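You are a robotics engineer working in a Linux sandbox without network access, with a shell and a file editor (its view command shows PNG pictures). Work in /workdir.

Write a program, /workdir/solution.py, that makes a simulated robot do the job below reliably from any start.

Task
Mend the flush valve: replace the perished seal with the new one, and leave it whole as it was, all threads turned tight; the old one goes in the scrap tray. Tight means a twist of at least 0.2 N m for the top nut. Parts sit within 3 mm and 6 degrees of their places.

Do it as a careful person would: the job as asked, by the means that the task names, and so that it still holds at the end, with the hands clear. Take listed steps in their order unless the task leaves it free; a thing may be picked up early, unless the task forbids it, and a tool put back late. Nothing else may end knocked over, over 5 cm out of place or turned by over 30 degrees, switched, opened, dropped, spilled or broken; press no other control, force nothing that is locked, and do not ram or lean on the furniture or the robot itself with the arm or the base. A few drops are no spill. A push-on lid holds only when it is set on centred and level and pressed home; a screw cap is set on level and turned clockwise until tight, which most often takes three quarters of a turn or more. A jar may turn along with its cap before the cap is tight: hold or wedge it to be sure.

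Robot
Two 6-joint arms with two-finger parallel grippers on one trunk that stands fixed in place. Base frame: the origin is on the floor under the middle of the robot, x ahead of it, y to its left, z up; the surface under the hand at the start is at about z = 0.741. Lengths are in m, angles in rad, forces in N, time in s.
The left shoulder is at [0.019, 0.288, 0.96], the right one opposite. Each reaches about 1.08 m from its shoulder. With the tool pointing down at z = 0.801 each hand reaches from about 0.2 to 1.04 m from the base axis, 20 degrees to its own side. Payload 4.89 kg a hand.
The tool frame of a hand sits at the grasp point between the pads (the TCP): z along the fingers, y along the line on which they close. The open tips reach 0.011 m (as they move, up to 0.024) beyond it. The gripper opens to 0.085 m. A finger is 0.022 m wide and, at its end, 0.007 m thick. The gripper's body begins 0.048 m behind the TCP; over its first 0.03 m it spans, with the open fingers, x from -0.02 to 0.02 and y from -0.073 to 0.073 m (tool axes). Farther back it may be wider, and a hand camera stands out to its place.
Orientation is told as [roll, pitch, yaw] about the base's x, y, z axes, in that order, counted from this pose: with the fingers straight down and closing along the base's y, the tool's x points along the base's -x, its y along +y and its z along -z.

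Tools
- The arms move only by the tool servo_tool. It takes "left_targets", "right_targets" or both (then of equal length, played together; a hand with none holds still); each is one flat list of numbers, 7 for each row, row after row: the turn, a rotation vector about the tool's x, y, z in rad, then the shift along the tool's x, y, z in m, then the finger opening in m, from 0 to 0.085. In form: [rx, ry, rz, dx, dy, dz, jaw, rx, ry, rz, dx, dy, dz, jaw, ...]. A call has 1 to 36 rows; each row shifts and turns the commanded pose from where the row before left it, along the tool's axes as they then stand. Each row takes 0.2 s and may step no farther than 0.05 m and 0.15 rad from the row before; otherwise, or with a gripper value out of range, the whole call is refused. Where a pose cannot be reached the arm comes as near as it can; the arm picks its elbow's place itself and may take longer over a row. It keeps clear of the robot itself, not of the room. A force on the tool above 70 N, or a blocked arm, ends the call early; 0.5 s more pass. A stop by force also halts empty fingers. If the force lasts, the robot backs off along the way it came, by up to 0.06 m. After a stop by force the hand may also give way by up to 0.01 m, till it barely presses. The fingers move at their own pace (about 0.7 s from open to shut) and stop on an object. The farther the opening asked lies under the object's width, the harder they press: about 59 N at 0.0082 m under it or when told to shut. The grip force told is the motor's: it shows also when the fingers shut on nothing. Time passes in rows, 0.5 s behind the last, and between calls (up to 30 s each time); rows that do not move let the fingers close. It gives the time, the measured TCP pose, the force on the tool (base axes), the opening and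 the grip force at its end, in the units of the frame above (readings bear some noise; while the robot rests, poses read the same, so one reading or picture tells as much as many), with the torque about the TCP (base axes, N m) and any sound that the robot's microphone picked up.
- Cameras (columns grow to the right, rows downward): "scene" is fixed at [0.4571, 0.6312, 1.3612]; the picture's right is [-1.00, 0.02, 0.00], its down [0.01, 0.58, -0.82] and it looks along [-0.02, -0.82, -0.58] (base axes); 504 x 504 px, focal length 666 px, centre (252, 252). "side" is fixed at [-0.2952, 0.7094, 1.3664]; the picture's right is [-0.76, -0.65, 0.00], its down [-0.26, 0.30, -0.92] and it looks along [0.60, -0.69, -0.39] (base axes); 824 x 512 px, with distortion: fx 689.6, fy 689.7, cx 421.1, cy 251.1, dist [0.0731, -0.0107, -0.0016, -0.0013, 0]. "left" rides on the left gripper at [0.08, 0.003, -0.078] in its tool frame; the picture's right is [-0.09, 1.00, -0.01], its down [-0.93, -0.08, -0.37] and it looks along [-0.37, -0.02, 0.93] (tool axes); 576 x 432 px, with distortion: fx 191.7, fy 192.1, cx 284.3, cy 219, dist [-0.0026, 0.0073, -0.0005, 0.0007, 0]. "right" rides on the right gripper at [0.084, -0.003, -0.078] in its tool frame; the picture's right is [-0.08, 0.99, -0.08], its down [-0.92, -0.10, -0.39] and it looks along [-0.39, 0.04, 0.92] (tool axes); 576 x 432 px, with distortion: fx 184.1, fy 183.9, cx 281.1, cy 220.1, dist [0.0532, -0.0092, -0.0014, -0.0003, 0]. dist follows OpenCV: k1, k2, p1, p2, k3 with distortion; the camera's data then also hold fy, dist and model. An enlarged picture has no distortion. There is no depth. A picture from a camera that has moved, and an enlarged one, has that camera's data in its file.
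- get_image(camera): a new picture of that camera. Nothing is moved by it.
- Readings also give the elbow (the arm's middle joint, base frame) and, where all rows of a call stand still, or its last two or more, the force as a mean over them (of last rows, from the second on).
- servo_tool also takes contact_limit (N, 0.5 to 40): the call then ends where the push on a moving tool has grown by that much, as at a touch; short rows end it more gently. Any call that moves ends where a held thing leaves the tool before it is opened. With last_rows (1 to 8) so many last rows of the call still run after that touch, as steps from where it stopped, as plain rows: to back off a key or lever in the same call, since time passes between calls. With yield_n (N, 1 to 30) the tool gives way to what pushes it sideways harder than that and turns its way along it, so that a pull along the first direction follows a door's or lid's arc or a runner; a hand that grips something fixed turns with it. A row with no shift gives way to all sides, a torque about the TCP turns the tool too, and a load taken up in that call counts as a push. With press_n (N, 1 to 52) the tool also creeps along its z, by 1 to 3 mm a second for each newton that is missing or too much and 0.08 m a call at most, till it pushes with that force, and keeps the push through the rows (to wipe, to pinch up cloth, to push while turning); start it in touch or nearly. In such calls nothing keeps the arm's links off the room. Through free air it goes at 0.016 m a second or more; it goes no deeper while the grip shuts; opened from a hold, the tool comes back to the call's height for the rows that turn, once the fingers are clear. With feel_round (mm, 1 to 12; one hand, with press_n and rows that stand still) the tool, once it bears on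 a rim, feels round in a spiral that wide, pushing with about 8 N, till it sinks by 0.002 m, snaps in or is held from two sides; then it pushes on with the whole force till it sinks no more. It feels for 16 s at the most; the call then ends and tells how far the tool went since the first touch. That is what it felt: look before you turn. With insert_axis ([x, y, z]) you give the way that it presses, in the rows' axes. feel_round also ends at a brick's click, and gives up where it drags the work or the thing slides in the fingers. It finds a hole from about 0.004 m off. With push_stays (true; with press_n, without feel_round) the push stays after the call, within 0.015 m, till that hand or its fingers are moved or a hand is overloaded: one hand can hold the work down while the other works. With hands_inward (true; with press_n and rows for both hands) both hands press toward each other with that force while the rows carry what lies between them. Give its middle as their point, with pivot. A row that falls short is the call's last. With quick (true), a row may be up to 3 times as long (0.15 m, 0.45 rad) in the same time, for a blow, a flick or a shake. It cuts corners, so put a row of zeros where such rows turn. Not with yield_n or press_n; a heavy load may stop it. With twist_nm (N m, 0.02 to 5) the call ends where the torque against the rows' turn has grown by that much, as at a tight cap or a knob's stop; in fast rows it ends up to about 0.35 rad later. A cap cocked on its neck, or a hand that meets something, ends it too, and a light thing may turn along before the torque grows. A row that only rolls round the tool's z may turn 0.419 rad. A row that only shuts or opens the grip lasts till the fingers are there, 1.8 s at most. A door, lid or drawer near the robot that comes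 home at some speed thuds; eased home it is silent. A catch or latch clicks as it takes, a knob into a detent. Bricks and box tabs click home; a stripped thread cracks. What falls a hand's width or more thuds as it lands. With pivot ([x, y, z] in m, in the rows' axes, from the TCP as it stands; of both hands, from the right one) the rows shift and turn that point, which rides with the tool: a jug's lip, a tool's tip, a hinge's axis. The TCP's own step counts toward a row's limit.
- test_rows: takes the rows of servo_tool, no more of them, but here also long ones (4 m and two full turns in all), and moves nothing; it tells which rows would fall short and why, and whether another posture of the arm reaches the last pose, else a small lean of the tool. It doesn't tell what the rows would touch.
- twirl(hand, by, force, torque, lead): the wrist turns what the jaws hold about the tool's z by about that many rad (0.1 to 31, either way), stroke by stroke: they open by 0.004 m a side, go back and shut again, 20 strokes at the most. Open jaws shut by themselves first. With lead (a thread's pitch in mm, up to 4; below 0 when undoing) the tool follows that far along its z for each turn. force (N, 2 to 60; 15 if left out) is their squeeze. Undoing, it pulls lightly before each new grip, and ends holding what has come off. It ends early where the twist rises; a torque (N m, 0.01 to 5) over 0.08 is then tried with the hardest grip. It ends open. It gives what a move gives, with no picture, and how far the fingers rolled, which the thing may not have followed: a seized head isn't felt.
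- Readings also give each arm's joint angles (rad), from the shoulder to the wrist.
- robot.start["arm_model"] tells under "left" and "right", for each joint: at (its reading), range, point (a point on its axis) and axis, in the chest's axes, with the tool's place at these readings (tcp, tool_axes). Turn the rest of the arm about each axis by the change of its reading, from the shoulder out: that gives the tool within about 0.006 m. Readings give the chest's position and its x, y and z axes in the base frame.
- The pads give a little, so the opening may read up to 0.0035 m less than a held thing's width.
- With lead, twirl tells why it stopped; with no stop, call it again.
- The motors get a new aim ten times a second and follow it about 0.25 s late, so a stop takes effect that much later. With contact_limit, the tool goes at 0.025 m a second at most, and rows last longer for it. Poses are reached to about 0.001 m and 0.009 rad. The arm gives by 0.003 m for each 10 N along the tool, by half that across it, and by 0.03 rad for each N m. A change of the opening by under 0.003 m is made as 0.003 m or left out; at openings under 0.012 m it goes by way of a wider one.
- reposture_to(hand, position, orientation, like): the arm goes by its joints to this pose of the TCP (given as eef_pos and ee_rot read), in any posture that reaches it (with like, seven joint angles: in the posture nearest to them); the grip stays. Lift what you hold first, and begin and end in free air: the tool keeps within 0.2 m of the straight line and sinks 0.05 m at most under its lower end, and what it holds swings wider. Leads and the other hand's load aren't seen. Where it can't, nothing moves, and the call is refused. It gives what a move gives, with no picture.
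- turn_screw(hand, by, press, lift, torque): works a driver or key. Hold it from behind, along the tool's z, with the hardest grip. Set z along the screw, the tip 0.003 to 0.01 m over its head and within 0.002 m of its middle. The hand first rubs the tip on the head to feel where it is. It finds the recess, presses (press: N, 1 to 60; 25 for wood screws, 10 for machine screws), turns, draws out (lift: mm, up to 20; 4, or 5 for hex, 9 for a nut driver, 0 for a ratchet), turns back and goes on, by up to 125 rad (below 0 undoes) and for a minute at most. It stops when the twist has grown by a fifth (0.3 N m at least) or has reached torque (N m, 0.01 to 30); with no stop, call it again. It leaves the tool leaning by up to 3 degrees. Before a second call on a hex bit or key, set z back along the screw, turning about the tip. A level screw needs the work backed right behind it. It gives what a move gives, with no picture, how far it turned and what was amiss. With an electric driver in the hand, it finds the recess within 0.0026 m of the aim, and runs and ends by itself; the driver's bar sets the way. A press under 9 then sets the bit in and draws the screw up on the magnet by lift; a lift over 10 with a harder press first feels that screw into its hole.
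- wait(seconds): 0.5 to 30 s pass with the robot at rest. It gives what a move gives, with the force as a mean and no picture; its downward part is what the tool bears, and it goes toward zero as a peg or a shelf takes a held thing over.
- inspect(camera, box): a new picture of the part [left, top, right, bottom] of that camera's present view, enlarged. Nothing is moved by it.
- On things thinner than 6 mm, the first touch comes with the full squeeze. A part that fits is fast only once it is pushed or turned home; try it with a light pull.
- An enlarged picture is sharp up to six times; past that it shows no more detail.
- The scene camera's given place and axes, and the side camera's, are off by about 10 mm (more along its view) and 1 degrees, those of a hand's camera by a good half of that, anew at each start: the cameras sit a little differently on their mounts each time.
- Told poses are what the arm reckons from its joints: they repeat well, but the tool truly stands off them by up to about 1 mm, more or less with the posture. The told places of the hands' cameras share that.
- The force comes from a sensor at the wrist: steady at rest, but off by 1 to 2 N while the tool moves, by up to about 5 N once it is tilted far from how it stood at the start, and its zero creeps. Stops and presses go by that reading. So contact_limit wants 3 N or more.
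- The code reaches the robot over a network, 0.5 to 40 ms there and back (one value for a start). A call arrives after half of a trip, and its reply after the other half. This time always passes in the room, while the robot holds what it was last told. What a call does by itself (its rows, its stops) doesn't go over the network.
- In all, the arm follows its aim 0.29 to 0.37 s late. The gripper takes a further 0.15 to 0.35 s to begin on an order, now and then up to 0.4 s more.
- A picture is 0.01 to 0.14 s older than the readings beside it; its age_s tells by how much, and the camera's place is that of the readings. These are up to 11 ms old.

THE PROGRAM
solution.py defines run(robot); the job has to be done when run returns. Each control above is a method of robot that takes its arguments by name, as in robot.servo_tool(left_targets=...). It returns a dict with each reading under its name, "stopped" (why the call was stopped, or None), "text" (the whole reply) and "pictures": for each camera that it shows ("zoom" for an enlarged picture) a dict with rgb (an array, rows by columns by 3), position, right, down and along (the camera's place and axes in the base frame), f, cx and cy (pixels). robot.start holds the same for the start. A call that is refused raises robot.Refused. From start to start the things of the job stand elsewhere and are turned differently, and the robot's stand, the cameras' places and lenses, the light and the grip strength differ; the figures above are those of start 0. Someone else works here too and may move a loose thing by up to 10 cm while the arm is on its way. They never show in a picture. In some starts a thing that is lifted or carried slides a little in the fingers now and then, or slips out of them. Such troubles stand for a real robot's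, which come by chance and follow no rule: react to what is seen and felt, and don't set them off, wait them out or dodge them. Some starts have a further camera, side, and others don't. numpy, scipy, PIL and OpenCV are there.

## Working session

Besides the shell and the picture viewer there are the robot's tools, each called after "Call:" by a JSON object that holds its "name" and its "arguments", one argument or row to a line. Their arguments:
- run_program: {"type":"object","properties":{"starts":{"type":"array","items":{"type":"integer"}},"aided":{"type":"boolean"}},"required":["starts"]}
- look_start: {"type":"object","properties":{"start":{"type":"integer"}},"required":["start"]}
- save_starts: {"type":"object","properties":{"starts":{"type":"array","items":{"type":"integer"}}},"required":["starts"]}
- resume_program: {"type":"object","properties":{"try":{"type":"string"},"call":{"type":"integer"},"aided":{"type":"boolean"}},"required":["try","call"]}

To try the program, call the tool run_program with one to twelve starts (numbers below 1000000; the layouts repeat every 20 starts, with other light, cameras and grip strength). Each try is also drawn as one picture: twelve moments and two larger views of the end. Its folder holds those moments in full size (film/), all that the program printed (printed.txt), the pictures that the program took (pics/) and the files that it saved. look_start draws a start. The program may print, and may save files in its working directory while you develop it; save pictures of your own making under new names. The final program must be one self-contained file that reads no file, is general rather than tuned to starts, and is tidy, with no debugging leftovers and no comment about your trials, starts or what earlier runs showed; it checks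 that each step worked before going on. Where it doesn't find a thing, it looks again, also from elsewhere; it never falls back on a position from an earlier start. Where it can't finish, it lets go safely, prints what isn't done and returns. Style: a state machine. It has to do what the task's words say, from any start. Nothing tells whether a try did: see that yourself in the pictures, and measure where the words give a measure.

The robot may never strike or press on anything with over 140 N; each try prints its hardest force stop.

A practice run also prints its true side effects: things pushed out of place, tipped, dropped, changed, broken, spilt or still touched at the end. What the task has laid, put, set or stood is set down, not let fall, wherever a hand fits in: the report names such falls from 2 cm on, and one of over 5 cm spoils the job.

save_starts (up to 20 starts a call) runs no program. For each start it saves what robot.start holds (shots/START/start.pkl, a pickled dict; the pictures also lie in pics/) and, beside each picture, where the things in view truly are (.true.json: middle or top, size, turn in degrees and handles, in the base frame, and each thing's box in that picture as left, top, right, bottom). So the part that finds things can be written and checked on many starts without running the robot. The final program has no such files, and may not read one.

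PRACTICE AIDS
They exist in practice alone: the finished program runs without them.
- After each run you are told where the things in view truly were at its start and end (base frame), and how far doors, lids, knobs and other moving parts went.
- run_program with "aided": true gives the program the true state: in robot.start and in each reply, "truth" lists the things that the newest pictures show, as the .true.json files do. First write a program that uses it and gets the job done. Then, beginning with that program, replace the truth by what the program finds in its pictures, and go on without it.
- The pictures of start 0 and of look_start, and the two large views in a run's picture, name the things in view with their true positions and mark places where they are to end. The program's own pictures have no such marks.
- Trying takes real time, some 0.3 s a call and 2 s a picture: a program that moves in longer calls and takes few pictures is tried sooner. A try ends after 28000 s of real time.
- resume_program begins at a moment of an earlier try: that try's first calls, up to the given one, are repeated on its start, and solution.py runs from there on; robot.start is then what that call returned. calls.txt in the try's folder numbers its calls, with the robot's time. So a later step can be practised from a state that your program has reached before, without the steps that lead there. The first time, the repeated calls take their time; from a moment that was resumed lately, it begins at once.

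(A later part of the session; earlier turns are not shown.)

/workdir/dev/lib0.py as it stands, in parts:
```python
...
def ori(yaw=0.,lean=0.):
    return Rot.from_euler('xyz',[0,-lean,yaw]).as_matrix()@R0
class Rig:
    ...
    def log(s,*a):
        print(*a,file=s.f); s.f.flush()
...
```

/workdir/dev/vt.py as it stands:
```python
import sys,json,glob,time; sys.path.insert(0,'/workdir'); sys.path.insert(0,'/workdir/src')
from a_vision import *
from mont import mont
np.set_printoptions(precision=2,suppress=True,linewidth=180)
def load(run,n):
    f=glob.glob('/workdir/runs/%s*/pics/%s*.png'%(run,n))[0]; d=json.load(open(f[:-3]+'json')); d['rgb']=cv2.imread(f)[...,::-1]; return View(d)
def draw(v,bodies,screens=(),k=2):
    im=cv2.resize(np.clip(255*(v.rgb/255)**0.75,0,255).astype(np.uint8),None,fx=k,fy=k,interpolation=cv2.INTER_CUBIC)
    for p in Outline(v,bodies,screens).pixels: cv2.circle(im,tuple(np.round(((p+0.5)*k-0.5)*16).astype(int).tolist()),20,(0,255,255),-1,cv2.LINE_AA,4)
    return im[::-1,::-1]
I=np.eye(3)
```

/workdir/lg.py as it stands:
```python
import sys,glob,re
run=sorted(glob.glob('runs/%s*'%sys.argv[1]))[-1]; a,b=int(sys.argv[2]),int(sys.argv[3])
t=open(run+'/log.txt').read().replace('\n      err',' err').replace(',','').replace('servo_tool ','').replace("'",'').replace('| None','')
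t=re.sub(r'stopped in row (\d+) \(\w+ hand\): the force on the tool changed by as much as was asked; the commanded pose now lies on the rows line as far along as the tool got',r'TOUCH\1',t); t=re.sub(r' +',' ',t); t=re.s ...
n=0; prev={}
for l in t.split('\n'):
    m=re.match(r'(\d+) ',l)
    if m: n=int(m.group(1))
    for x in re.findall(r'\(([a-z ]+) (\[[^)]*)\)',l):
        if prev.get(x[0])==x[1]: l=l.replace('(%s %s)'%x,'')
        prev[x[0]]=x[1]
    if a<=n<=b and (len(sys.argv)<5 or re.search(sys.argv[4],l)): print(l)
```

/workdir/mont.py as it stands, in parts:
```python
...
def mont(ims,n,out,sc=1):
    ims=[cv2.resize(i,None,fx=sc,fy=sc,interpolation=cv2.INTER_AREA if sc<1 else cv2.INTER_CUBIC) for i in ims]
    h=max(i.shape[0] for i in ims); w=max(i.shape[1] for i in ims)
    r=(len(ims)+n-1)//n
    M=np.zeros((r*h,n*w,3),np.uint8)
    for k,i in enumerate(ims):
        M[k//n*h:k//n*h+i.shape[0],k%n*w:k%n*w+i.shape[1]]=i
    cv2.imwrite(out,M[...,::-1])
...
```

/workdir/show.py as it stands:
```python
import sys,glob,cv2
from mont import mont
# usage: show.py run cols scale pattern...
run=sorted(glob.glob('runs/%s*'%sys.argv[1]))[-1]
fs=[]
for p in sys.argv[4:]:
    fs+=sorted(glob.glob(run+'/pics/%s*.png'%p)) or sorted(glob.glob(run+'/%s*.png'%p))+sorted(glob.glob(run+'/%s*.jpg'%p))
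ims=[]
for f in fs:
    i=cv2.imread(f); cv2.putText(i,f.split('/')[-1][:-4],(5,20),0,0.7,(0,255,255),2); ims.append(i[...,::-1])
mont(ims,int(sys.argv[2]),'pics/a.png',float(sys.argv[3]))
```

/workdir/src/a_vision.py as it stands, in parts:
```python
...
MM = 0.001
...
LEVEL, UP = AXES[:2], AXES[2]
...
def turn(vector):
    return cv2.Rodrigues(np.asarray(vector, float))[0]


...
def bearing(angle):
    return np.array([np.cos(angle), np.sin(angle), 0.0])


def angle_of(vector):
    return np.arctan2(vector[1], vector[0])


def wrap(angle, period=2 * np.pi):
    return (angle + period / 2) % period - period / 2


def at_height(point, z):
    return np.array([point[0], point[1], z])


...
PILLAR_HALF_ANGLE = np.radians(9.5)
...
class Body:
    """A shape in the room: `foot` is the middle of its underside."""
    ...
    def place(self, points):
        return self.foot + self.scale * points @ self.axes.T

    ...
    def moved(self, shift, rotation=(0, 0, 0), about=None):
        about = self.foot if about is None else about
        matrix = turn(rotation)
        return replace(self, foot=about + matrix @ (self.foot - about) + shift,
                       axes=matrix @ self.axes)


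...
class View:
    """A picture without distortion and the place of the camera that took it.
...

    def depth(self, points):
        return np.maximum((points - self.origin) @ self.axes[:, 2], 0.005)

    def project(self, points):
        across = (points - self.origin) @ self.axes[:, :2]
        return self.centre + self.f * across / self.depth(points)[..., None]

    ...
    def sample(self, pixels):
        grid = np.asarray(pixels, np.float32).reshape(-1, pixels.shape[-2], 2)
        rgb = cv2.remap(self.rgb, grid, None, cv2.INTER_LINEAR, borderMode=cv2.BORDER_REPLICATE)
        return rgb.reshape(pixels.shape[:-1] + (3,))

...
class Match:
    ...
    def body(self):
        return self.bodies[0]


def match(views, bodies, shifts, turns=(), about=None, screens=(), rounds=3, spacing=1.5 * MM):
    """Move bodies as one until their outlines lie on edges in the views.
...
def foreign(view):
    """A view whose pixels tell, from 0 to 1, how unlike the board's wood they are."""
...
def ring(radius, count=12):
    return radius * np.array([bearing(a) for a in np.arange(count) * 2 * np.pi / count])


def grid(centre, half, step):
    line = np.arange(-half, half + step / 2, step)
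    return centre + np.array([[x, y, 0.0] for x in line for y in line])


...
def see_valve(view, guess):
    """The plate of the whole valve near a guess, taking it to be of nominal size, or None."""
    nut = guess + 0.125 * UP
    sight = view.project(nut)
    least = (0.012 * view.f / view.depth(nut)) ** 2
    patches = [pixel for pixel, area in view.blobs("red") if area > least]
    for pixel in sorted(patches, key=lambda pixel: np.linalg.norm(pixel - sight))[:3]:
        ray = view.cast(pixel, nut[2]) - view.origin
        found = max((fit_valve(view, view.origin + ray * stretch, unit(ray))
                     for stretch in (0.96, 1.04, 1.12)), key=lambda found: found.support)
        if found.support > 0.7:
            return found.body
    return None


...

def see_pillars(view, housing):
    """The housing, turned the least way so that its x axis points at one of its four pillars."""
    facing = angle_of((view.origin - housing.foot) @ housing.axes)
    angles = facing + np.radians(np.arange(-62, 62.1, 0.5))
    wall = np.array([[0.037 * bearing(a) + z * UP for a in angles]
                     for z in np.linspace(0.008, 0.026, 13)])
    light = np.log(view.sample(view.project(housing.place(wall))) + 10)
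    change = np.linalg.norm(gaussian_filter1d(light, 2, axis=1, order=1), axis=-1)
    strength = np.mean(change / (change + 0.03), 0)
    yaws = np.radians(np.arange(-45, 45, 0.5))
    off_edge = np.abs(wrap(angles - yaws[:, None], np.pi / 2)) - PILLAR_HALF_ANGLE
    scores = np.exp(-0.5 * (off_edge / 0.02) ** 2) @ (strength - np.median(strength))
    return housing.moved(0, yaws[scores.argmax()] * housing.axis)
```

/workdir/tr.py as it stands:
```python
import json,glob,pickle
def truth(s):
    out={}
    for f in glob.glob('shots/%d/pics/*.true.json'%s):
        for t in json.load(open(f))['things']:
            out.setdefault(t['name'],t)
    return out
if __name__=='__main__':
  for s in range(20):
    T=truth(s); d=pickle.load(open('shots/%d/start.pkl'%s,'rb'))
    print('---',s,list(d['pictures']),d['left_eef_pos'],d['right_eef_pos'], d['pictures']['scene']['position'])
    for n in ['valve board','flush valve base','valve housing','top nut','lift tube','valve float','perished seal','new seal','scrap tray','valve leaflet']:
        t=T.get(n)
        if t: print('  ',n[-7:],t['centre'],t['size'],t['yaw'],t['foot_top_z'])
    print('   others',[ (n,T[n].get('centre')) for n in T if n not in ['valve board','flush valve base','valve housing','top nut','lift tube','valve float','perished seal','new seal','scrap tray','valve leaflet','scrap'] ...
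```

View /workdir/start0/pics/000_scene.png

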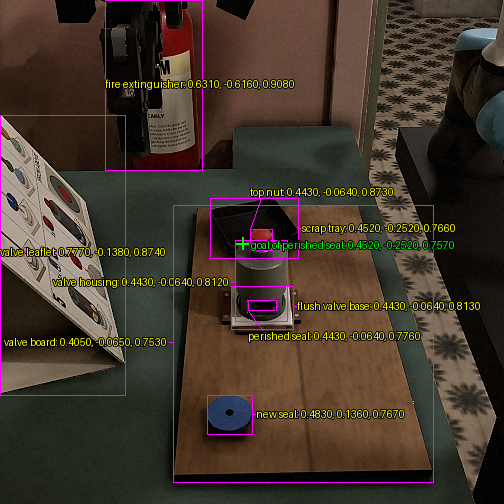

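```bash
cd /workdir && python show.py 005 4 0.62 056 065 067 077 087 088 096 097 107 109 110 141 && cat mont.py && cat runs/005_start2/pics/067*.json
```

```text
import pickle,numpy as np,cv2,sys
def mont(ims,n,out,sc=1):
    ims=[cv2.resize(i,None,fx=sc,fy=sc,interpolation=cv2.INTER_AREA if sc<1 else cv2.INTER_CUBIC) for i in ims]
    h=max(i.shape[0] for i in ims); w=max(i.shape[1] for i in ims)
    r=(len(ims)+n-1)//n
    M=np.zeros((r*h,n*w,3),np.uint8)
    for k,i in enumerate(ims):
        M[k//n*h:k//n*h+i.shape[0],k%n*w:k%n*w+i.shape[1]]=i
    cv2.imwrite(out,M[...,::-1])
if __name__=='__main__':
    D=[pickle.load(open('shots/%d/start.pkl'%s,'rb')) for s in range(20)]
    mont([d['pictures']['scene']['rgb'] for d in D],5,'pics/m_scene.png',0.7)
{"position": [0.3643, -0.1856, 0.9485], "right": [-0.75, 0.659, 0.0568], "down": [0.3184, 0.2844, 0.9042], "along": [0.5797, 0.6963, -0.4231], "f": 845.8, "cx": 290.5, "cy": 252.2, "age_s": 0.039}
```

View /workdir/pics/a.png

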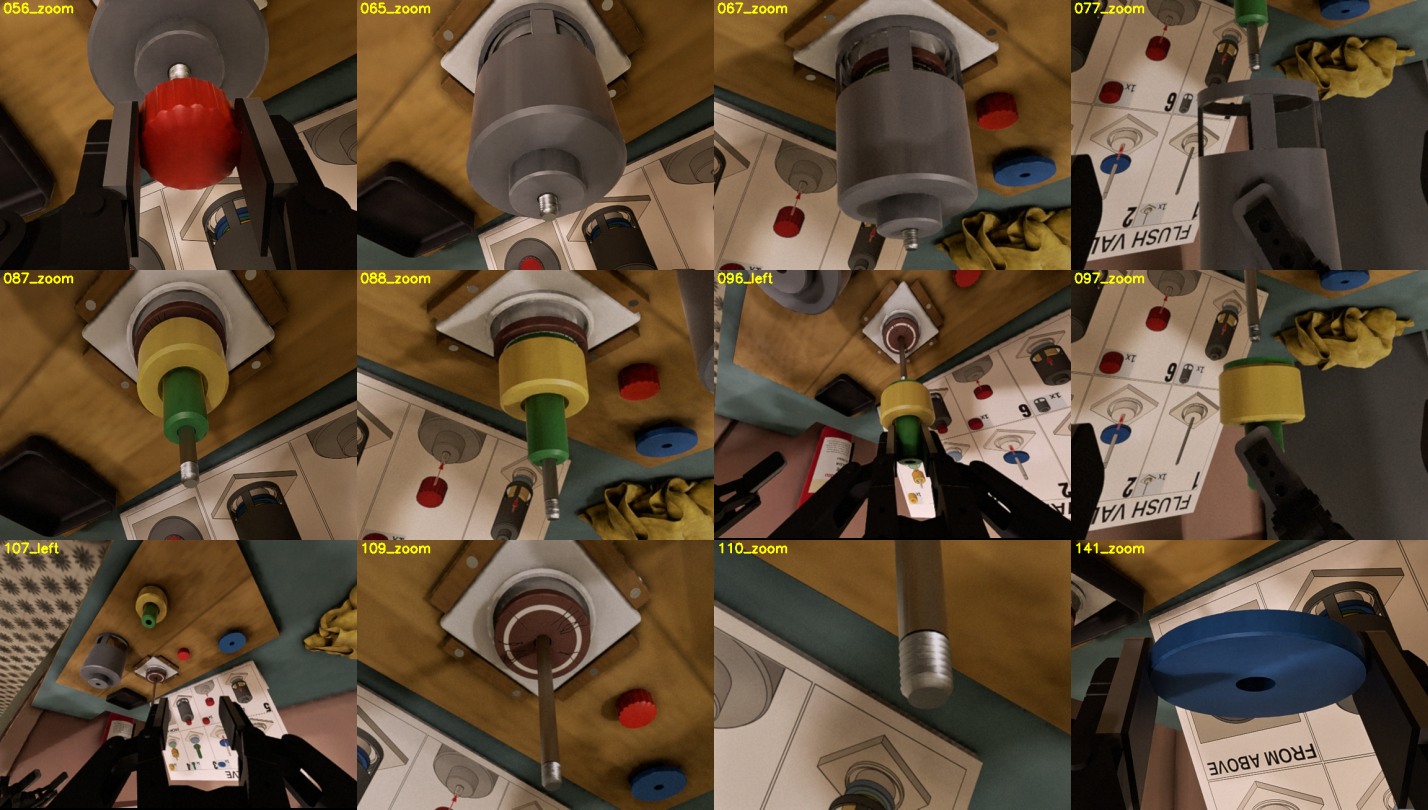

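```bash
cd /workdir && cat runs/005_start2/pics/109*.json runs/005_start2/pics/110*.json | grep -v things | cut -c1-300; echo; grep -h test_rows -r runs/*/log.txt runs/*/calls.txt runs/*/printed.txt | cut -c1-300 | head; for r in 008 009; do echo == $r; python lg.py $r 0 60 | cut -c1-170; done; cat runs/009_start2/printed.txt | head -20
```

```text
{"position": [0.4571, -0.0699, 0.9508], "right": [-0.7459, 0.6648, 0.0412], "down": [0.4344, 0.4387, 0.7867], "along": [0.505, 0.6047, -0.616], "f": 541.4, "cx": 303.7, "cy": 350.9, "age_s": 0.044}{"position": [0.4571, -0.0699, 0.9508], "right": [-0.7459, 0.6648, 0.0412], "down": [0.4344, 0.4387, 0.

== 008
3 r p [.5297 .0097 .7871] F [2.3 -1.0 -.5] M0.16 gap .055 83.4 err [. . .1] (d seal [.53 .014 .775] -87.0 0) (e base [.53 .014 .814] -87.0 0)
4 l p [.5279 .0282 .871] F [-3.1 -.1 22.3] M-.04 gap .0077 86.0 err [. .1 9.9]  (e base [.531 .014 .814] -87.0 0)
5 r p [.5297 .0097 .7871] F [6.0 -.5 -10.5] M0.16 gap .055 83.9 err [ . . -3.9]  
6 r p [.5292 .0097 .788] F [5.8 -.4 -16.4] M0.12 gap .055 82.9 err [-.5 . -7. ] (d seal [.53 .014 .776] -87.0 0) 
7 r p [.5287 .0098 .7906] F [4.9 -2.7 -21.0] M0.11 gap .055 83.0 err [-1. .1 -8.4] (d seal [.529 .014 .779] -87.0 1) 
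8 r p [.5291 .0102 .7978] F [1.2 -3.4 -19.9] M0.14 gap .055 83.1 err [-.6 .5 -5.2] (d seal [.53 .015 .786] -87.0 0) 
9 r p [.5295 .0109 .8015] F [3.0 -3.7 -21.3] M0.12 gap .055 83.8 err [-.2 1.2 -5.5] (d seal [.53 .015 .79] -87.0 0) 
10 r p [.5295 .011 .8056] F [2.5 -3.6 -20.5] M0.11 gap .055 83.1 err [-.2 1.3 -5.4] (d seal [.53 .015 .794] -87.0 0) 
11 r p [.5295 .011 .8111] F [3.7 -2.1 -21.3] M0.09 gap .055 83.7 err [-.2 1.3 -3.9] (d seal [.53 .015 .799] -87.0 0) 
12 r p [.5294 .0107 .8146] F [3.5 -1.4 -21.2] M0.06 gap .055 83.1 err [-.3 1. -4.4] (d seal [.53 .015 .803] -87.0 0) 
13 r p [.5297 .0111 .8189] F [2.3 -3.5 -20.8] M0.07 gap .055 83.5 err [ . 1.4 -4.1] (d seal [.53 .015 .807] -87.0 0) 
14 r p [.5294 .0111 .823] F [3.7 -2.1 -21.4] M0.08 gap .055 83.4 err [-.3 1.4 -4. ] (d seal [.53 .015 .811] -87.0 0) 
15 r p [.5296 .0109 .8272] F [4.1 -2.1 -20.9] M0.11 gap .055 82.9 err [-.1 1.2 -3.8] (d seal [.53 .015 .815] -87.0 0) 
16 r p [.5296 .0114 .8314] F [2.0 -4.0 -20.9] M0.07 gap .055 83.3 err [-.1 1.7 -3.6] (d seal [.53 .015 .82] -87.0 0) 
17 r p [.5298 .011 .8352] F [4.1 -2.8 -21.5] M0.1 gap .055 83.5 err [ .1 1.3 -3.8] (d seal [.53 .015 .824] -87.0 0) 
18 r p [.5296 .011 .8393] F [3.0 -3.3 -21.1] M0.07 gap .055 83.2 err [-.1 1.3 -3.7] (d seal [.53 .015 .828] -87.0 0) 
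21 r p [.5294 .011 .8393] F [3.6 -1.3 -14.2] M0.08 gap .055 83.3 err [-.3 1.3 -.7]  
22 r p [.5294 .0109 .8393] F [3.9 .6 -4.3] M0.06 gap .055 83.5 err [-.3 1.2 2.3]  
23 r p [.5294 .0109 .8392] F [.9 -1.8 4.7] M0.08 gap .055 83.2 err [-.3 1.2 5.2]  
24 r p [.5294 .0108 .8392] F [-1.0 -2.6 11.1] M0.09 gap .055 83.6 err [-.3 1.1 8.2] (d seal [.53 .015 .828] -86.0 0) 
25 r p [.5299 .0113 .8378] F [.2 -2.1 14.4] M0.14 gap .055 83.2 err [.2 1.6 9.8] (d seal [.531 .016 .826] -86.0 1) 
26 r p [.53 .0109 .8349] F [.9 -1.1 14.2] M0.09 gap .055 83.1 err [.3 1.2 9.9] (d seal [.531 .015 .823] -86.0 1) 
27 r p [.5302 .011 .8314] F [-.5 -2.4 14.9] M0.09 gap .055 83.8 err [.5 1.3 9.4] (d seal [.531 .016 .82] -86.0 1) 
28 r p [.5302 .0112 .8292] F [2.2 -1.7 14.5] M0.11 gap .055 84.1 err [ .5 1.5 10.2] (d seal [.531 .016 .818] -86.0 1) 
29 r p [.53 .0112 .8267] F [2.6 -1.7 14.7] M0.09 gap .055 83.8 err [ .3 1.5 10.7] (d seal [.531 .016 .815] -86.0 1) 
30 r p [.5304 .0111 .8235] F [-.7 -2.7 16.3] M0.13 gap .055 83.6 err [ .7 1.4 10.5] (d seal [.531 .016 .812] -86.0 1) 
31 r p [.53 .0111 .8205] F [1.5 -4.2 15.6] M0.13 gap .055 83.5 err [ .3 1.4 10.5] (d seal [.531 .016 .809] -86.0 1) 
32 r p [.5303 .0111 .818] F [1.3 -3.8 16.9] M0.15 gap .055 83.6 err [ .6 1.4 11. ] (d seal [.531 .016 .806] -86.0 1) 
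33 r p [.5303 .011 .8153] F [.3 -4.9 17.1] M0.11 gap .055 83.1 err [ .6 1.3 11.3] (d seal [.531 .016 .804] -86.0 1) 
34 r p [.5301 .0114 .812] F [.6 -3.9 16.3] M0.1 gap .055 83.7 err [ .4 1.7 11. ] (d seal [.531 .016 .8] -86.0 1) 
35 r p [.5302 .0112 .8087] F [1.0 -3.8 16.4] M0.13 gap .055 83.2 err [ .5 1.5 10.7] (d seal [.531 .016 .797] -86.0 1) 
36 r p [.5302 .0112 .8056] F [1.8 -4.2 16.5] M0.16 gap .055 83.1 err [ .5 1.5 10.6] (d seal [.531 .016 .794] -86.0 1) 

== 009
3 l p [.499 .2138 .9703] F [.9 -1.6 1.7] M-.07 gap .0451 .1 err [-.6 1.1 .3] (d seal [.53 .014 .775] -87.0 0) (e base [.53 .014 .814] -87.0 0)
4 r p [.5294 .0086 .9267] F [1.3 -1.0 -.2] M0.12 gap .0752 .0 err [-.2 . -.3]  
5 r p [.5295 .0086 .8273] F [1.5 -.2 -.6] M0.14 gap .0752 .0 err [-.1 . .3]  
6 r p [.5288 .0081 .7868] F [1.9 -.7 .0] M0.17 gap .0752 .1 err [-.8 -.5 -.2]  
7 l p [.5192 .0804 .8778] F [.1 -1.9 1.9] M0.01 gap .0224 .0 err [.5 1.6 .9]  
8 l p [.5274 .0313 .8767] F [.7 -1.4 1.7] M-.04 gap .0224 .2 err [ .1 1.8 -.2]  
9 l p [.5274 .0313 .8767] F [.4 -1.6 2.0] M-.06 gap .0077 85.9 err [ .1 1.8 -.2]  
10 r p [.5291 .0079 .787] F [2.8 -.9 .9] M0.1 gap .055 81.2 err [-.5 -.7 . ]  
11 l p [.5272 .0316 .8763] F [-4.5 -4.5 26.1] M-.07 gap .0077 86.2 err [-.1 2.1 9.4]  
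12 r p [.5287 .0085 .8059] F [2.0 -.9 -20.4] M0.08 gap .055 80.8 err [-.9 -.1 -6.1] (d seal [.53 .014 .794] -87.0 0) (e base [.531 .014 .814] -87.0 0)
13 r p [.529 .0079 .8356] F [4.5 -1.6 -20.8] M0.11 gap .055 80.7 err [-.6 -.7 -1.4] (d seal [.53 .014 .824] -87.0 0) 
14 r p [.529 .0078 .8605] F [2.1 .5 -20.4] M0.15 gap .055 81.0 err [-.6 -.8 -1.5] (d seal [.53 .013 .848] -87.0 0) 
15 r p [.529 .0077 .8605] F [3.8 .6 -4.3] M0.15 gap .055 81.0 err [-.6 -.9 4.5] (d seal [.53 .013 .849] -87.0 0) 
16 l p [.5275 .0314 .8765] F [1.8 -4.1 2.1] M-.01 gap .0077 86.3 err [ .2 1.9 -.4] (d seal [.529 .013 .849] -87.0 0) (e base [.53 .014 .814] -87.0 0)
17 l p [.5275 .0314 .8765] F [1.0 -1.3 1.7] M-.08 gap .0218 .0 err [ .2 1.9 -.4]  
18 l p [.5188 .081 .8774] F [.5 -2.4 1.6] M-.02 gap .0218 .0 err [.1 2.2 .5]  
19 l p [.519 .0813 .8017] F [1.3 -1.8 2.2] M-.11 gap .0218 .1 err [.3 2.5 .8] (d seal [.529 .013 .848] -87.0 0) (e base [.531 .014 .814] -87.0 0)
20 l p [.5276 .0326 .8008] F [.9 -1.8 1.6] M-.06 gap .0218 .1 err [ .3 3.1 -.1]  
21 l p [.5275 .0326 .8008] F [.6 -1.2 1.4] M-.25 gap .0077 86.3 err [ .2 3.1 -.1] (d seal [.529 .013 .849] -87.0 0) 
26 l p [.5274 .0328 .8004] F [-2.7 -2.8 27.0] M-.12 gap .0077 85.6 err [.1 3.3 9.5] (d seal [.529 .013 .848] -87.0 0) 
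27 r p [.5286 .0074 .8604] F [4.5 3.5 -20.9] M0.06 gap .055 81.0 err [-1. -1.2 -5.6] (d seal [.529 .013 .849] -87.0 1) 
28 r p [.5285 .0071 .8699] F [4.8 2.2 -22.1] M0.11 gap .055 80.3 err [-1.1 -1.5 -6.1] (d seal [.529 .013 .858] -87.0 1) 
29 r p [.5297 .0074 .8848] F [5.0 2.2 -14.2] M0.08 gap .055 80.9 err [ .1 -1.2 -1.2] (d seal [.53 .013 .873] -87.0 1) 
30 r p [.5286 .0066 .8999] F [1.4 -1.5 -1.0] M0.12 gap .055 81.0 err [-1. -2. 3.9] (d seal [.529 .012 .888] -87.0 0) 
31 r p [.5289 .0075 .91] F [1.7 -.5 -.9] M0.14 gap .055 80.6 err [-.7 -1.1 4. ] (d seal [.53 .013 .898] -87.0 0) 
32 r p [.5291 .0073 .9202] F [1.5 -.9 -1.0] M0.12 gap .055 80.5 err [-.5 -1.3 4.2] (d seal [.53 .013 .908] -87.0 0) 
33 l p [.528 .0326 .8008] F [.2 -2.1 2.2] M-.02 gap .0077 85.2 err [ .7 3.1 -.1]  (e base [.531 .013 .815] -87.0 1)
34 l p [.528 .0326 .8008] F [.4 -1.7 2.2] M-.02 gap .0218 .1 err [ .7 3.1 -.1]  (e base [.531 .014 .814] -87.0 0)
35 l p [.5187 .0818 .8311] F [.7 -1.9 1.2] M-.04 gap .0218 .0 err [. 3. .2]  
36 l p [.5179 .1817 .9311] F [.4 -1.8 1.5] M-.02 gap .0218 .0 err [-.8 2.9 .2]  
37 r p [.567 -.1955 .9159] F [1.4 -1.1 -.7] M0.13 gap .055 80.3 err [-.6 -.1 -.1] (d seal [.568 -.19 .904] -87.0 0) 
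38 r p [.5671 -.1954 .7872] F [1.9 -.7 .1] M0.17 gap .055 81.2 err [-.5 . -.8] (d seal [.568 -.19 .775] -87.0 0) 
39 r p [.5673 -.1954 .7772] F [1.4 -.9 -.1] M0.13 gap .055 80.7 TOUCH8 err [-.3 . 4.2] (d seal [.568 -.19 .766] -87.0 0) 
40 r p [.5674 -.1955 .7782] F [1.2 -1.4 -.4] M0.12 gap .055 81.3 err [ .1 -.1 . ]  
41 r p [.5674 -.1955 .7783] F [1.1 -1.2 -.5] M0.12 gap .0656 .1 err [ .1 -.1 .1] (d seal [.568 -.19 .757] -85.0 0) 
42 r p [.567 -.1947 .9284] F [1.4 -.8 -.9] M0.13 gap .0656 .1 err [-.3 .7 .2]  
44 l p [.5567 .2309 .8576] F [.8 -2.2 1.6] M0.14 gap .0752 .1 err [. 3.6 .6] (w seal [.561 .224 .765] -101.0 0) 
45 l p [.5563 .23 .7768] F [.6 -1.4 2.2] M0.06 gap .0752 .1 err [-.4 2.7 -.2]  
46 l p [.5562 .2301 .777] F [.4 -1.2 2.6] M0.07 gap .0557 83.7 err [-.5 2.8 . ] (w seal [.562 .226 .765] -100.0 0) 
47 l p [.5558 .2296 .9078] F [.0 -1.7 .7] M0.1 gap .0557 83.9 err [-.9 2.3 .8] (w seal [.561 .225 .896] -100.0 0) 
48 l p [.5257 .02 .8988] F [.4 -1.8 1.7] M0.1 gap .0557 84.0 err [-1. 2.7 -.2] (w seal [.531 .016 .887] -100.0 0) 
49 l p [.5297 .0203 .8988] F [.5 -1.4 1.1] M0.07 gap .0557 83.8 err [ . 3. -.2] (w seal [.535 .016 .887] -100.0 0) 
50 l p [.5297 .0203 .8929] F [.6 -1.7 1.7] M0.1 gap .0557 83.4 TOUCH6 err [. 3. 5.9] (w seal [.535 .016 .881] -100.0 0) 
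51 l p [.5296 .0203 .8929] F [-.3 -1.2 10.3] M0.1 gap .0557 83.8 err [-.1 . 4. ]  
52 l p [.5296 .0203 .8928] F [-1.1 -.8 18.5] M0.1 gap .0557 84.2 err [-.1 . 7.9] (w seal [.535 .016 .881] -100.0 1) 
53 l p [.5297 .0203 .8928] F [-1.8 -.4 27.5] M0.1 gap .0557 83.8 err [ . . 11.9]  
54 l p [.528 .0174 .8993] F [.0 -1.4 1.2] M0.08 gap .0557 83.2 err [-.7 .1 .3] (w seal [.533 .013 .888] -100.0 0) 
55 l p [.5279 .0174 .8922] F [-.1 -1.5 2.2] M0.11 gap .0557 83.7 TOUCH7 err [-.8 .1 5.2] (w seal [.533 .013 .88] -100.0 0) 
56 l p [.5279 .0173 .892] F [-3.2 .8 9.8] M0.1 gap .0557 83.8 err [ . -.1 3.8]  
57 l p [.5278 .0173 .8918] F [-3.9 1.7 16.1] M0.07 gap .0557 83.6 err [-.1 -.1 7.6]  
58 l p [.5275 .0175 .8914] F [-4.6 2.1 25.1] M0.07 gap .0557 84.3 err [-.4 .1 11.2]  
59 l p [.5282 .0168 .8991] F [.5 -1.5 1.1] M0.07 gap .0557 83.8 err [ .5 -.5 .1] (w seal [.534 .013 .887] -100.0 0) 
60 l p [.5282 .0167 .8924] F [.3 -1.6 1.3] M0.09 gap .0557 83.3 TOUCH6 err [ .5 -.6 5.4] (w seal [.534 .013 .88] -100.0 0) 
```

```bash
cd /workdir && python lg.py 009 60 100 | cut -c1-150 | tail -22; (cat dev/lib0.py; cat <<'EOF'
import time
def run(robot):
    print('t0',time.time()%10000)
    g=Rig(robot); h='right'
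    for p,R in [([0.849,0.13,0.79],ori(1.5,0.58)),([1.0,0.3,0.9],ori(0.3,0))]:
        rows=g.rows(h,[(p,R)],step=3,turn=3)
        r=robot.test_rows(right_targets=[float(x) for row in rows for x in row]); print({k:v for k,v in r.items() if k not in('truth',) and not k.startswith(('left','right','chest'))})
    for row in ([0,0,0.4,0.001,0,0,0.08],[0.002,0,0.4,0,0,0,0.08]):
        try: r=robot.servo_tool(right_targets=row); print('ok',r['clock'])
        except robot.Refused as e: print(e)
    for box in ([-20,100,100,190],[100,100,130,130],[100,100,200,300]):
        try: r=robot.inspect(camera='left',box=box); v=r['pictures']['zoom']; print(v['rgb'].shape,v['f'],v['cx'],v['cy'],list(r))
        except robot.Refused as e: print(e)
    print('t1',time.time()%10000)
EOF
) > solution.py
```

```text
60 l p [.5282 .0167 .8924] F [.3 -1.6 1.3] M0.09 gap .0557 83.3 TOUCH6 err [ .5 -.6 5.4] (w seal [.534 .013 .88] -100.0 0) 
61 l p [.5281 .0167 .8923] F [-.6 -.7 9.6] M0.06 gap .0557 83.7 err [-.1 . 3.9] (w seal [.533 .013 .88] -100.0 0) 
62 l p [.5278 .0169 .892] F [-2.9 -2.3 15.8] M0.08 gap .0557 83.6 err [-.4 .2 7.6]  
63 l p [.5276 .0173 .8914] F [-5.9 -.2 24.8] M0.08 gap .0557 83.9 err [-.6 .6 11. ]  
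64 l p [.5272 .0174 .8988] F [-.1 -2.0 -.3] M0.13 gap .0557 83.6 err [ .5 .1 -.2] (w seal [.533 .013 .887] -100.0 0) (e base [.531 .014 .822] -87.0 0)
65 l p [.5273 .0173 .8912] F [.2 -.8 1.3] M0.06 gap .0557 83.8 TOUCH7 err [.6 . 4.2] (w seal [.533 .013 .88] -100.0 0) (e base [.531 .014 .814] -87.0 
66 l p [.5269 .0176 .8911] F [.3 -1.5 7.7] M0.09 gap .0557 83.6 err [-.4 .3 3.9] (w seal [.532 .013 .879] -100.0 0) 
67 l p [.5269 .0176 .891] F [-.5 -1.0 16.6] M0.09 gap .0557 83.2 err [-.4 .3 7.8]  
68 l p [.5268 .0176 .8909] F [-.8 -.7 25.0] M0.09 gap .0557 84.4 err [-.5 .3 11.7]  
69 l p [.5263 .0177 .8598] F [-5.1 1.8 23.8] M0.07 gap .0557 83.8 err [-1. .4 10.6] (w seal [.532 .013 .848] -100.0 0) 
70 l p [.5268 .0176 .8299] F [-6.5 .0 24.1] M0.06 gap .0557 83.2 err [-.5 .3 10.7] (w seal [.532 .013 .818] -100.0 0) 
71 l p [.5266 .0177 .7993] F [-6.6 -.5 24.3] M0.09 gap .0557 83.9 err [-.7 .4 10.1] (w seal [.532 .013 .788] -100.0 0) 
72 l p [.5267 .0177 .794] F [-6.6 -.6 23.4] M0.07 gap .0557 84.1 err [-.6 .4 9.8] (w seal [.532 .013 .782] -100.0 0) 
73 l p [.5268 .0178 .7895] F [-7.2 -.3 24.7] M0.11 gap .0557 83.4 err [-.5 .5 10.3] (w seal [.532 .013 .778] -100.0 0) 
74 l p [.5267 .0176 .7869] F [-8.0 .0 32.0] M0.14 gap .0557 84.1 err [-.6 .3 12.7] (w seal [.532 .013 .775] -100.0 0) 
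75 l p [.5267 .0176 .7868] F [-9.4 1.0 42.9] M0.14 gap .0557 83.3 err [-.6 .3 17.6]  
```

Call:
{"name": "run_program", "arguments": {
  "starts": [1,2],
  "aided": true
}}

```text
start 1: the program ran to its end; ended at 3 s after 7 calls; force stops 0; side effects: none; picture: runs/012_start1/film.png
truly, at the start (base frame, m): new seal middle [0.866, 0.204, 0.769], turned -85.0 degrees; lift tube middle [0.824, -0.005, 0.815], turned -89.0 degrees; valve float middle [0.824, -0.005, 0.8], turned -89.0 degrees; valve housing middle [0.824, -0.005, 0.816], turned -89.0 degrees; top nut middle [0.824, -0.005, 0.878], turned -89.0 degrees; perished seal middle [0.824, -0.005, 0.779], turned -89.0 degrees; scrap top [0.865, -0.2, 0.758], turned 33.0 degrees; scrap tray middle [0.865, -0.2, 0.766], turned 33.0 degrees
truly, at the end (base frame, m): new seal middle [0.866, 0.204, 0.769], turned -85.0 degrees; lift tube middle [0.824, -0.005, 0.815], turned -89.0 degrees; valve float middle [0.824, -0.005, 0.8], turned -89.0 degrees; valve housing middle [0.824, -0.005, 0.816], turned -89.0 degrees; top nut middle [0.824, -0.005, 0.878], turned -89.0 degrees; perished seal middle [0.824, -0.005, 0.779], turned -89.0 degrees; scrap top [0.865, -0.2, 0.758], turned 33.0 degrees; scrap tray middle [0.865, -0.2, 0.766], turned 33.0 degrees
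t0 1265.603539466858
{'stopped': None, 'text': 'every row is in reach', 'every row is in reach': '', 'pictures': {}}
{'stopped': None, 'text': 'right hand would fall short: row 1 (row 1: joint 3 at its end (1 is at the shoulder); short by 0.327 m and 0.122 rad; no clear posture reaches the last pose from here)', 'pictures': {}}
ok 1.6
ok 2.5
-20 is not a number from 0 to 576
(435, 576, 3) 2770.9 2656.4 1765.2 ['stopped', 'text', '14.86 times; it has an f, cx and cy of its own', 'truth', 'pictures']
(435, 576, 3) 412.7 567.7 266.0 ['stopped', 'text', '2.21 times; it has an f, cx and cy of its own', 'truth', 'pictures']
t1 1269.3496515750885

start 2: the program ran to its end; ended at 2 s after 7 calls; force stops 0; side effects: none; picture: runs/012_start2/film.png
truly, at the start (base frame, m): new seal middle [0.561, 0.224, 0.765], turned -101.0 degrees; lift tube middle [0.53, 0.014, 0.812], turned -87.0 degrees; valve float middle [0.53, 0.014, 0.797], turned -87.0 degrees; valve housing middle [0.53, 0.014, 0.813], turned -87.0 degrees; top nut middle [0.53, 0.014, 0.877], turned -4.0 degrees; perished seal middle [0.53, 0.014, 0.775], turned -87.0 degrees; scrap top [0.568, -0.19, 0.754], turned 175.0 degrees; valve leaflet middle [0.77, 0.024, 0.87], turned -92.0 degrees; flush valve base middle [0.53, 0.014, 0.814], turned -87.0 degrees; scrap tray middle [0.568, -0.19, 0.762], turned 175.0 degrees; yellow t-shirt middle [0.689, 0.457, 0.765], its own corners (two of the hem, then the upper outer ends) [[0.626, 0.472, 0.739], [0.658, 0.386, 0.739], [0.69, 0.36, 0.738], [0.641, 0.537, 0.738]], the middle of its top edge [0.79, 0.441, 0.739], 20% lying open; valve board middle [0.491, 0.012, 0.75], turned -87.0 degrees
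truly, at the end (base frame, m): new seal middle [0.561, 0.224, 0.765], turned -101.0 degrees; lift tube middle [0.53, 0.014, 0.812], turned -87.0 degrees; valve float middle [0.53, 0.014, 0.797], turned -87.0 degrees; valve housing middle [0.53, 0.014, 0.813], turned -87.0 degrees; top nut middle [0.53, 0.014, 0.877], turned -4.0 degrees; perished seal middle [0.53, 0.014, 0.775], turned -87.0 degrees; scrap top [0.568, -0.19, 0.754], turned 175.0 degrees; valve leaflet middle [0.77, 0.024, 0.87], turned -92.0 degrees; flush valve base middle [0.53, 0.014, 0.814], turned -87.0 degrees; scrap tray middle [0.568, -0.19, 0.762], turned 175.0 degrees; yellow t-shirt middle [0.689, 0.457, 0.765], its own corners (two of the hem, then the upper outer ends) [[0.626, 0.472, 0.739], [0.658, 0.386, 0.739], [0.69, 0.36, 0.738], [0.641, 0.537, 0.738]], the middle of its top edge [0.79, 0.441, 0.739], 20% lying open; valve board middle [0.491, 0.012, 0.75], turned -87.0 degrees
t0 1265.5998299121857
{'stopped': None, 'text': 'every row is in reach', 'every row is in reach': '', 'pictures': {}}
{'stopped': None, 'text': 'right hand would fall short: row 1 (row 1: joint 3 at its end (1 is at the shoulder); short by 0.329 m and 0.122 rad; no clear posture reaches the last pose from here)', 'pictures': {}}
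ok 1.4
ok 2.2
-20 is not a number from 0 to 576
(435, 576, 3) 3196.5 2634.8 1672.2 ['stopped', 'text', '14.18 times; it has an f, cx and cy of its own', 'truth', 'pictures']
(435, 576, 3) 495.1 575.8 258.5 ['stopped', 'text', '2.20 times; it has an f, cx and cy of its own', 'truth', 'pictures']
t1 1269.1453127861023
```

```bash
cd /workdir; ls -la --time-style=full-iso runs/011*/ runs/012*/ | grep -E "printed|solution"
```

```text
-rw-r--r--  1 agent agent    648 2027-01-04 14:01:09.348634778 +0000 printed.txt
-rw-r--r--  1 agent agent   4894 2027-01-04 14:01:04.816270570 +0000 solution.py
-rw-r--r--  1 agent agent    649 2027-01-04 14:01:09.140634771 +0000 printed.txt
-rw-r--r--  1 agent agent   4894 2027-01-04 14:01:04.688924457 +0000 solution.pyls: cannot access 'runs/011*/': No such file or directory
```

```bash
cd /workdir && python - <<'EOF'
import pickle,json
d=pickle.load(open('shots/2/start.pkl','rb'))
print(list(d)); print(json.dumps(d['arm_model'])[:900]); print({k:v for k,v in d['pictures']['left'].items() if k!='rgb'})
EOF
python lg.py 010 0 200 | cut -c1-140 | tail -32
```

```text
['stopped', 'text', 'clock', 'left_eef_pos', 'left_ee_rot', 'left_wrist_force', 'left_wrist_torque', 'left_finger_gap', 'left_finger_force', 'left_joint angles', 'left_elbow', 'right_eef_pos', 'right_ee_rot', 'right_wrist_force', 'right_wrist_torque', 'right_finger_gap', 'right_finger_force', 'right_joint angles', 'right_elbow', 'chest position', 'chest axes', 'pictures', 'arm_model']
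{"left": {"at": [0.11519, 0.17174, 0.00017, 1.52612, 1.69838, 1.57062, 0.11519], "range": [[-2.96706, 2.96706], [-1.65806, 1.95477], [0.0, 0.0], [0.03491, 2.86234], [-1.15192, 4.76475], [-2.96706, 2.96706], [-3.05433, 3.05433]], "point": [[0.06, 0.42, 0.0], [0.0441, 0.2829, 0.0], [0.0441, 0.2829, 0.0], [0.1313, 0.4047, 0.4187], [0.5176, 0.36, 0.369], [0.503, 0.2339, 0.369], [0.6024, 0.2224, 0.2691]], "axis": [[0.0, 0.0, -1.0], [0.1149, 0.9934, 0.0], [0.0, 0.0, 0.0], [0.1149, 0.9934, 0.0], [-0.1149, -0.9934, 0.0], [0.9934, -0.1149, 0.0004], [-0.0003, 0.0002, 1.0]], "slides": [false, false, false, false, false, false, false], "tcp": [0.6024, 0.2223, 0.127], "tool_axes": [[-1.0, 0.0, -0.0003], [0.0, 1.0, -0.0002], [0.0003, -0.0002, -1.0]]}, "right": {"at": [0.08238, -0.08814, 0.0, 1.66051, 1.57341, 1.5687, 0.08238], "range": [[-2.96706, 2.96706], [-1.65806, 1.95477], [0.0, 0.0], [0.03491, 2
{'position': array([0.5237, 0.2152, 1.1659]), 'right': array([ 0.0559,  0.9978, -0.036 ]), 'down': array([ 0.9164, -0.037 ,  0.3985]), 'along': array([ 0.3963, -0.0553, -0.9164]), 'f': 225.4, 'cx': 282.7, 'cy': 218.6, 'fy': 225.7, 'dist': array([ 0.0326, -0.0184,  0.0025, -0.0006,  0.    ]), 'model': 'radial', 'age_s': 0.055}
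63 l p [.5317 .0142 .9003] F [.5 -1.0 .0] M-.01 gap .04 .0 err [ .3 -.1 -.6]  
64 l p [.5314 .0138 .9004] F [-.4 -1.1 -.1] M0.02 gap .0301 73.6 err [-. -.5 -.5]  
65 l p [.5312 .014 .8992] F [-.7 -1.0 .5] M0.01 gap .0301 73.2 err [-.2 -.3 -.6] (op nut [.531 .014 .881] -161.0 0) 
66 l p [.5312 .014 .8992] F [-.2 -.7 .4] M-.02 gap .0403 .0 err [-.2 -.3 -.6]  
67 l p [.5311 .0138 .8996] F [.4 -.8 .6] M0.01 gap .0403 .1 err [-.3 -.5 -.2]  
68 l p [.5312 .0138 .8995] F [-.9 -1.9 .2] M0.0 gap .0294 75.4 err [-.2 -.5 -.3]  
69 l p [.5314 .014 .8985] F [.2 -1.0 3.0] M0.03 gap .0294 76.4 err [-. -.3 -.1] (op nut [.531 .014 .88] -122.0 0) 
70 l p [.5316 .014 .8974] F [.4 -.9 .3] M0.0 gap .0403 .1 err [ .2 -.3 -1.2] (op nut [.531 .014 .88] -123.0 0) 
71 l p [.5318 .014 .8978] F [1.0 -.6 .6] M0.0 gap .0403 .0 err [ .4 -.3 -.8]  
72 l p [.5317 .0139 .8979] F [.5 -.2 .2] M0.01 gap .0288 84.1 err [ .3 -.4 -.7]  
73 l p [.5314 .0144 .8967] F [.1 -1.5 .4] M-.01 gap .0288 83.7 err [-. .1 -.8] (op nut [.531 .015 .879] -84.0 0) 
74 l p [.5315 .0144 .8967] F [.3 -.8 .5] M0.01 gap .0397 .4 err [ .1 .1 -.8] (op nut [.531 .014 .879] -84.0 0) 
75 l p [.5317 .0142 .8963] F [.4 -.8 .2] M-.01 gap .0397 .1 err [ .3 -.1 -1.2]  
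76 l p [.5315 .014 .8963] F [-.5 -1.2 .4] M0.01 gap .0294 73.9 err [ .1 -.3 -1.2]  
77 l p [.5313 .0141 .8952] F [.2 -.5 .4] M-.01 gap .0294 73.5 err [-.1 -.2 -1.1] (op nut [.531 .014 .878] -45.0 0) 
78 l p [.5313 .0142 .8953] F [.5 -.5 .2] M-.01 gap .0403 .4 err [-.1 -.1 -1. ]  
79 l p [.5314 .0142 .8948] F [.8 -.3 .1] M-.01 gap .0403 .0 err [-. -.1 -1.5]  
80 l p [.5313 .0141 .895] F [.0 -.9 .7] M0.01 gap .0301 69.9 err [-.1 -.2 -1.3]  
81 l p [.5313 .0148 .8939] F [.4 -.2 .2] M-.16 gap .0301 69.9 stopped in row 13 (left hand): the torque grew by the amount asked; the comman
82 l p [.5314 .0148 .8939] F [.3 -.9 -.2] M0.03 gap .0301 69.6 err [.1 . . ] (op nut [.531 .014 .877] 30.0 0) (e base [.531 .014 .814] -87.0
83 l p [.5314 .0148 .8939] F [.7 -1.4 .6] M0.06 gap .0301 69.8 err [.1 . . ] (op nut [.531 .014 .877] 29.0 0) (e base [.531 .014 .814] -88.0
84 l p [.5313 .0148 .8939] F [.9 -.9 .3] M0.17 gap .0301 70.1 err [. . .] (op nut [.531 .014 .877] 28.0 0) 
85 l p [.5314 .0147 .8939] F [.1 -1.1 .4] M0.18 gap .0301 69.4 err [ .1 -.1 . ] (op nut [.531 .014 .877] 27.0 0) 
86 l p [.5314 .0147 .8939] F [.5 -.8 .5] M0.23 gap .0301 69.8 err [ .1 -.1 . ] (op nut [.531 .014 .877] 26.0 0) 
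87 l p [.5314 .0147 .8939] F [.3 -1.1 -.1] M0.23 gap .0301 69.6 err [ .1 -.1 . ] (op nut [.531 .014 .877] 25.0 0) 
88 l p [.5314 .0147 .8939] F [.6 -1.0 .2] M0.27 gap .0301 70.1 err [ .1 -.1 . ] (op nut [.531 .014 .877] 24.0 0) 
89 l p [.5314 .0147 .8939] F [.8 -.4 .1] M0.27 gap .0301 69.4 err [ .1 -.1 . ] (op nut [.531 .014 .877] 23.0 0) 
90 l p [.5314 .0147 .8939] F [.4 -.6 -.1] M0.31 gap .0301 69.6 err [ .1 -.1 . ] (op nut [.531 .014 .877] 22.0 0) 
91 l p [.5314 .0147 .8939] F [-.2 -1.0 .4] M0.34 gap .0301 70.0 err [ .1 -.1 . ] (op nut [.531 .014 .877] 21.0 0) 
92 l p [.5314 .0147 .8939] F [.1 -1.5 .5] M0.34 gap .0301 69.6 err [ .1 -.1 . ] (op nut [.531 .014 .877] 20.0 0) 
93 l p [.5314 .0147 .8939] F [.6 -1.0 .4] M0.36 gap .0301 69.9 err [ .1 -.1 . ] (op nut [.531 .014 .877] 18.0 0) 
```

```bash
cd /workdir && python - <<'EOF'
s=open('src/a_vision.py').read()
s=s.replace('''    def depth(self, points):
''','''    def corrected(self, mount_error):
        """The view with its camera shifted and turned by six numbers in its own axes."""
        view = copy(self)
        view.origin = self.origin + self.axes @ mount_error[:3]
        view.axes = self.axes @ turn(mount_error[3:])
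        return view

    def depth(self, points):
''')
i=s.index('def see_pillars')
s=s[:i]+'''def see_pillars(views, housing):
    """The housing, turned the least way so that its x axis points at one of its four pillars."""
    yaws = np.radians(np.arange(-45, 45, 0.5))
    scores = np.zeros(len(yaws))
    for view in views:
        facing = angle_of((view.origin - housing.foot) @ housing.axes)
        angles = facing + np.radians(np.arange(-60, 60.1, 0.5))
        wall = np.array([[0.037 * bearing(a) + z * UP for a in angles]
                         for z in np.linspace(0.002, 0.038, 37)])
        light = np.log(view.sample(view.project(housing.place(wall))) + 10)
        upward, across = (np.linalg.norm(gaussian_filter1d(light, 1.5, axis, order=1), axis=-1)
                          for axis in (0, 1))
        broken = upward.max(0) / (upward.max(0) + 0.03)
        edged = np.mean(across[6:25] / (across[6:25] + 0.03), 0)
        off_edge = np.abs(wrap(angles - yaws[:, None], np.pi / 2)) - PILLAR_HALF_ANGLE
        scores += np.exp(-0.5 * (off_edge / 0.02) ** 2) @ (edged - np.median(edged))
        scores -= 0.3 * (off_edge < 0) @ (broken - broken.mean())
    return housing.moved(0, yaws[scores.argmax()] * housing.axis)


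def calibrate(sightings):
    """For each hand, the valve's plate and the camera's mount error that explain its sightings.

    A sighting is a view and the plate of nominal size that fits it.
    """
    marks = np.vstack([ring(0.06, 4) + 0.008 * UP, ring(0.037, 4) + 0.103 * UP])

    def unpack(x):
        return [(Body("plate", own[:3], turn(x[0] * UP), x[1]), own[3:])
                for own in x[2:].reshape(-1, 9)]

    def misfit(x):
        errors = []
        for (plate, mount_error), sights in zip(unpack(x), sightings):
            errors += [mount_error[:3] / 0.005, mount_error[3:] / 0.01]
            for view, seen in sights:
                pixels = view.corrected(mount_error).project(plate.place(marks))
                errors.append((pixels - view.project(seen.place(marks))).ravel() / (0.002 * view.f))
        return np.concatenate(errors)

    first = sightings[0][0][1]
    start = np.r_[angle_of(first.axes[:, 0]), 1.0,
                  np.tile(np.r_[first.foot, np.zeros(6)], len(sightings))]
    return unpack(least_squares(misfit, start, loss="soft_l1", x_scale="jac").x)
'''
s=s.replace('''        if found.support > 0.7:
            return found.body
''','''        if found.support > 0.7:
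            yaw = angle_of(found.body.axes[:, 0])
            return found.body.moved(0, (wrap(yaw, np.pi / 2) - yaw) * found.body.axis)
''')
open('src/a_vision.py','w').write(s)
EOF
cat > dev/t4.py <<'EOF'
from vt import *
c=np.array([0.53,0.014,0.75])
for r,n,z in [('005','067',.008),('005','065',.008),('005','077',.143),('002','005',.008)]:
    v=load(r,n); b=match([v],[Body('housing',c+z*UP,I,1.)],I*0.02,I*0.03,about=c+(z+.05)*UP).body; print(np.degrees(angle_of(see_pillars([v],b).axes[:,0])))
from tr import truth
import pickle
ims=[]
for s in (5,19,31,6,8,26):
    d=pickle.load(open('shots/%d/start.pkl'%s,'rb')); T=truth(s); v=View(d['pictures']['right'])
    t=at_height(T['scrap tray']['centre'],T['scrap tray']['foot_top_z'][0])
    pts=grid(t+0.018*UP,0.2,2*MM); px=v.project(pts).reshape(201,201,2)
    ims+= [np.vstack([np.clip(255*(v.sample(px)/255)**.6,0,255).astype(np.uint8),(foreign(v).sample(px)*255).astype(np.uint8)])]
mont(ims,6,'pics/a.png',1.1)
EOF
python dev/t4.py
```

```text
-41.11136643949541
-40.95594125762067
-41.499860668330484
-42.14121318993624
```

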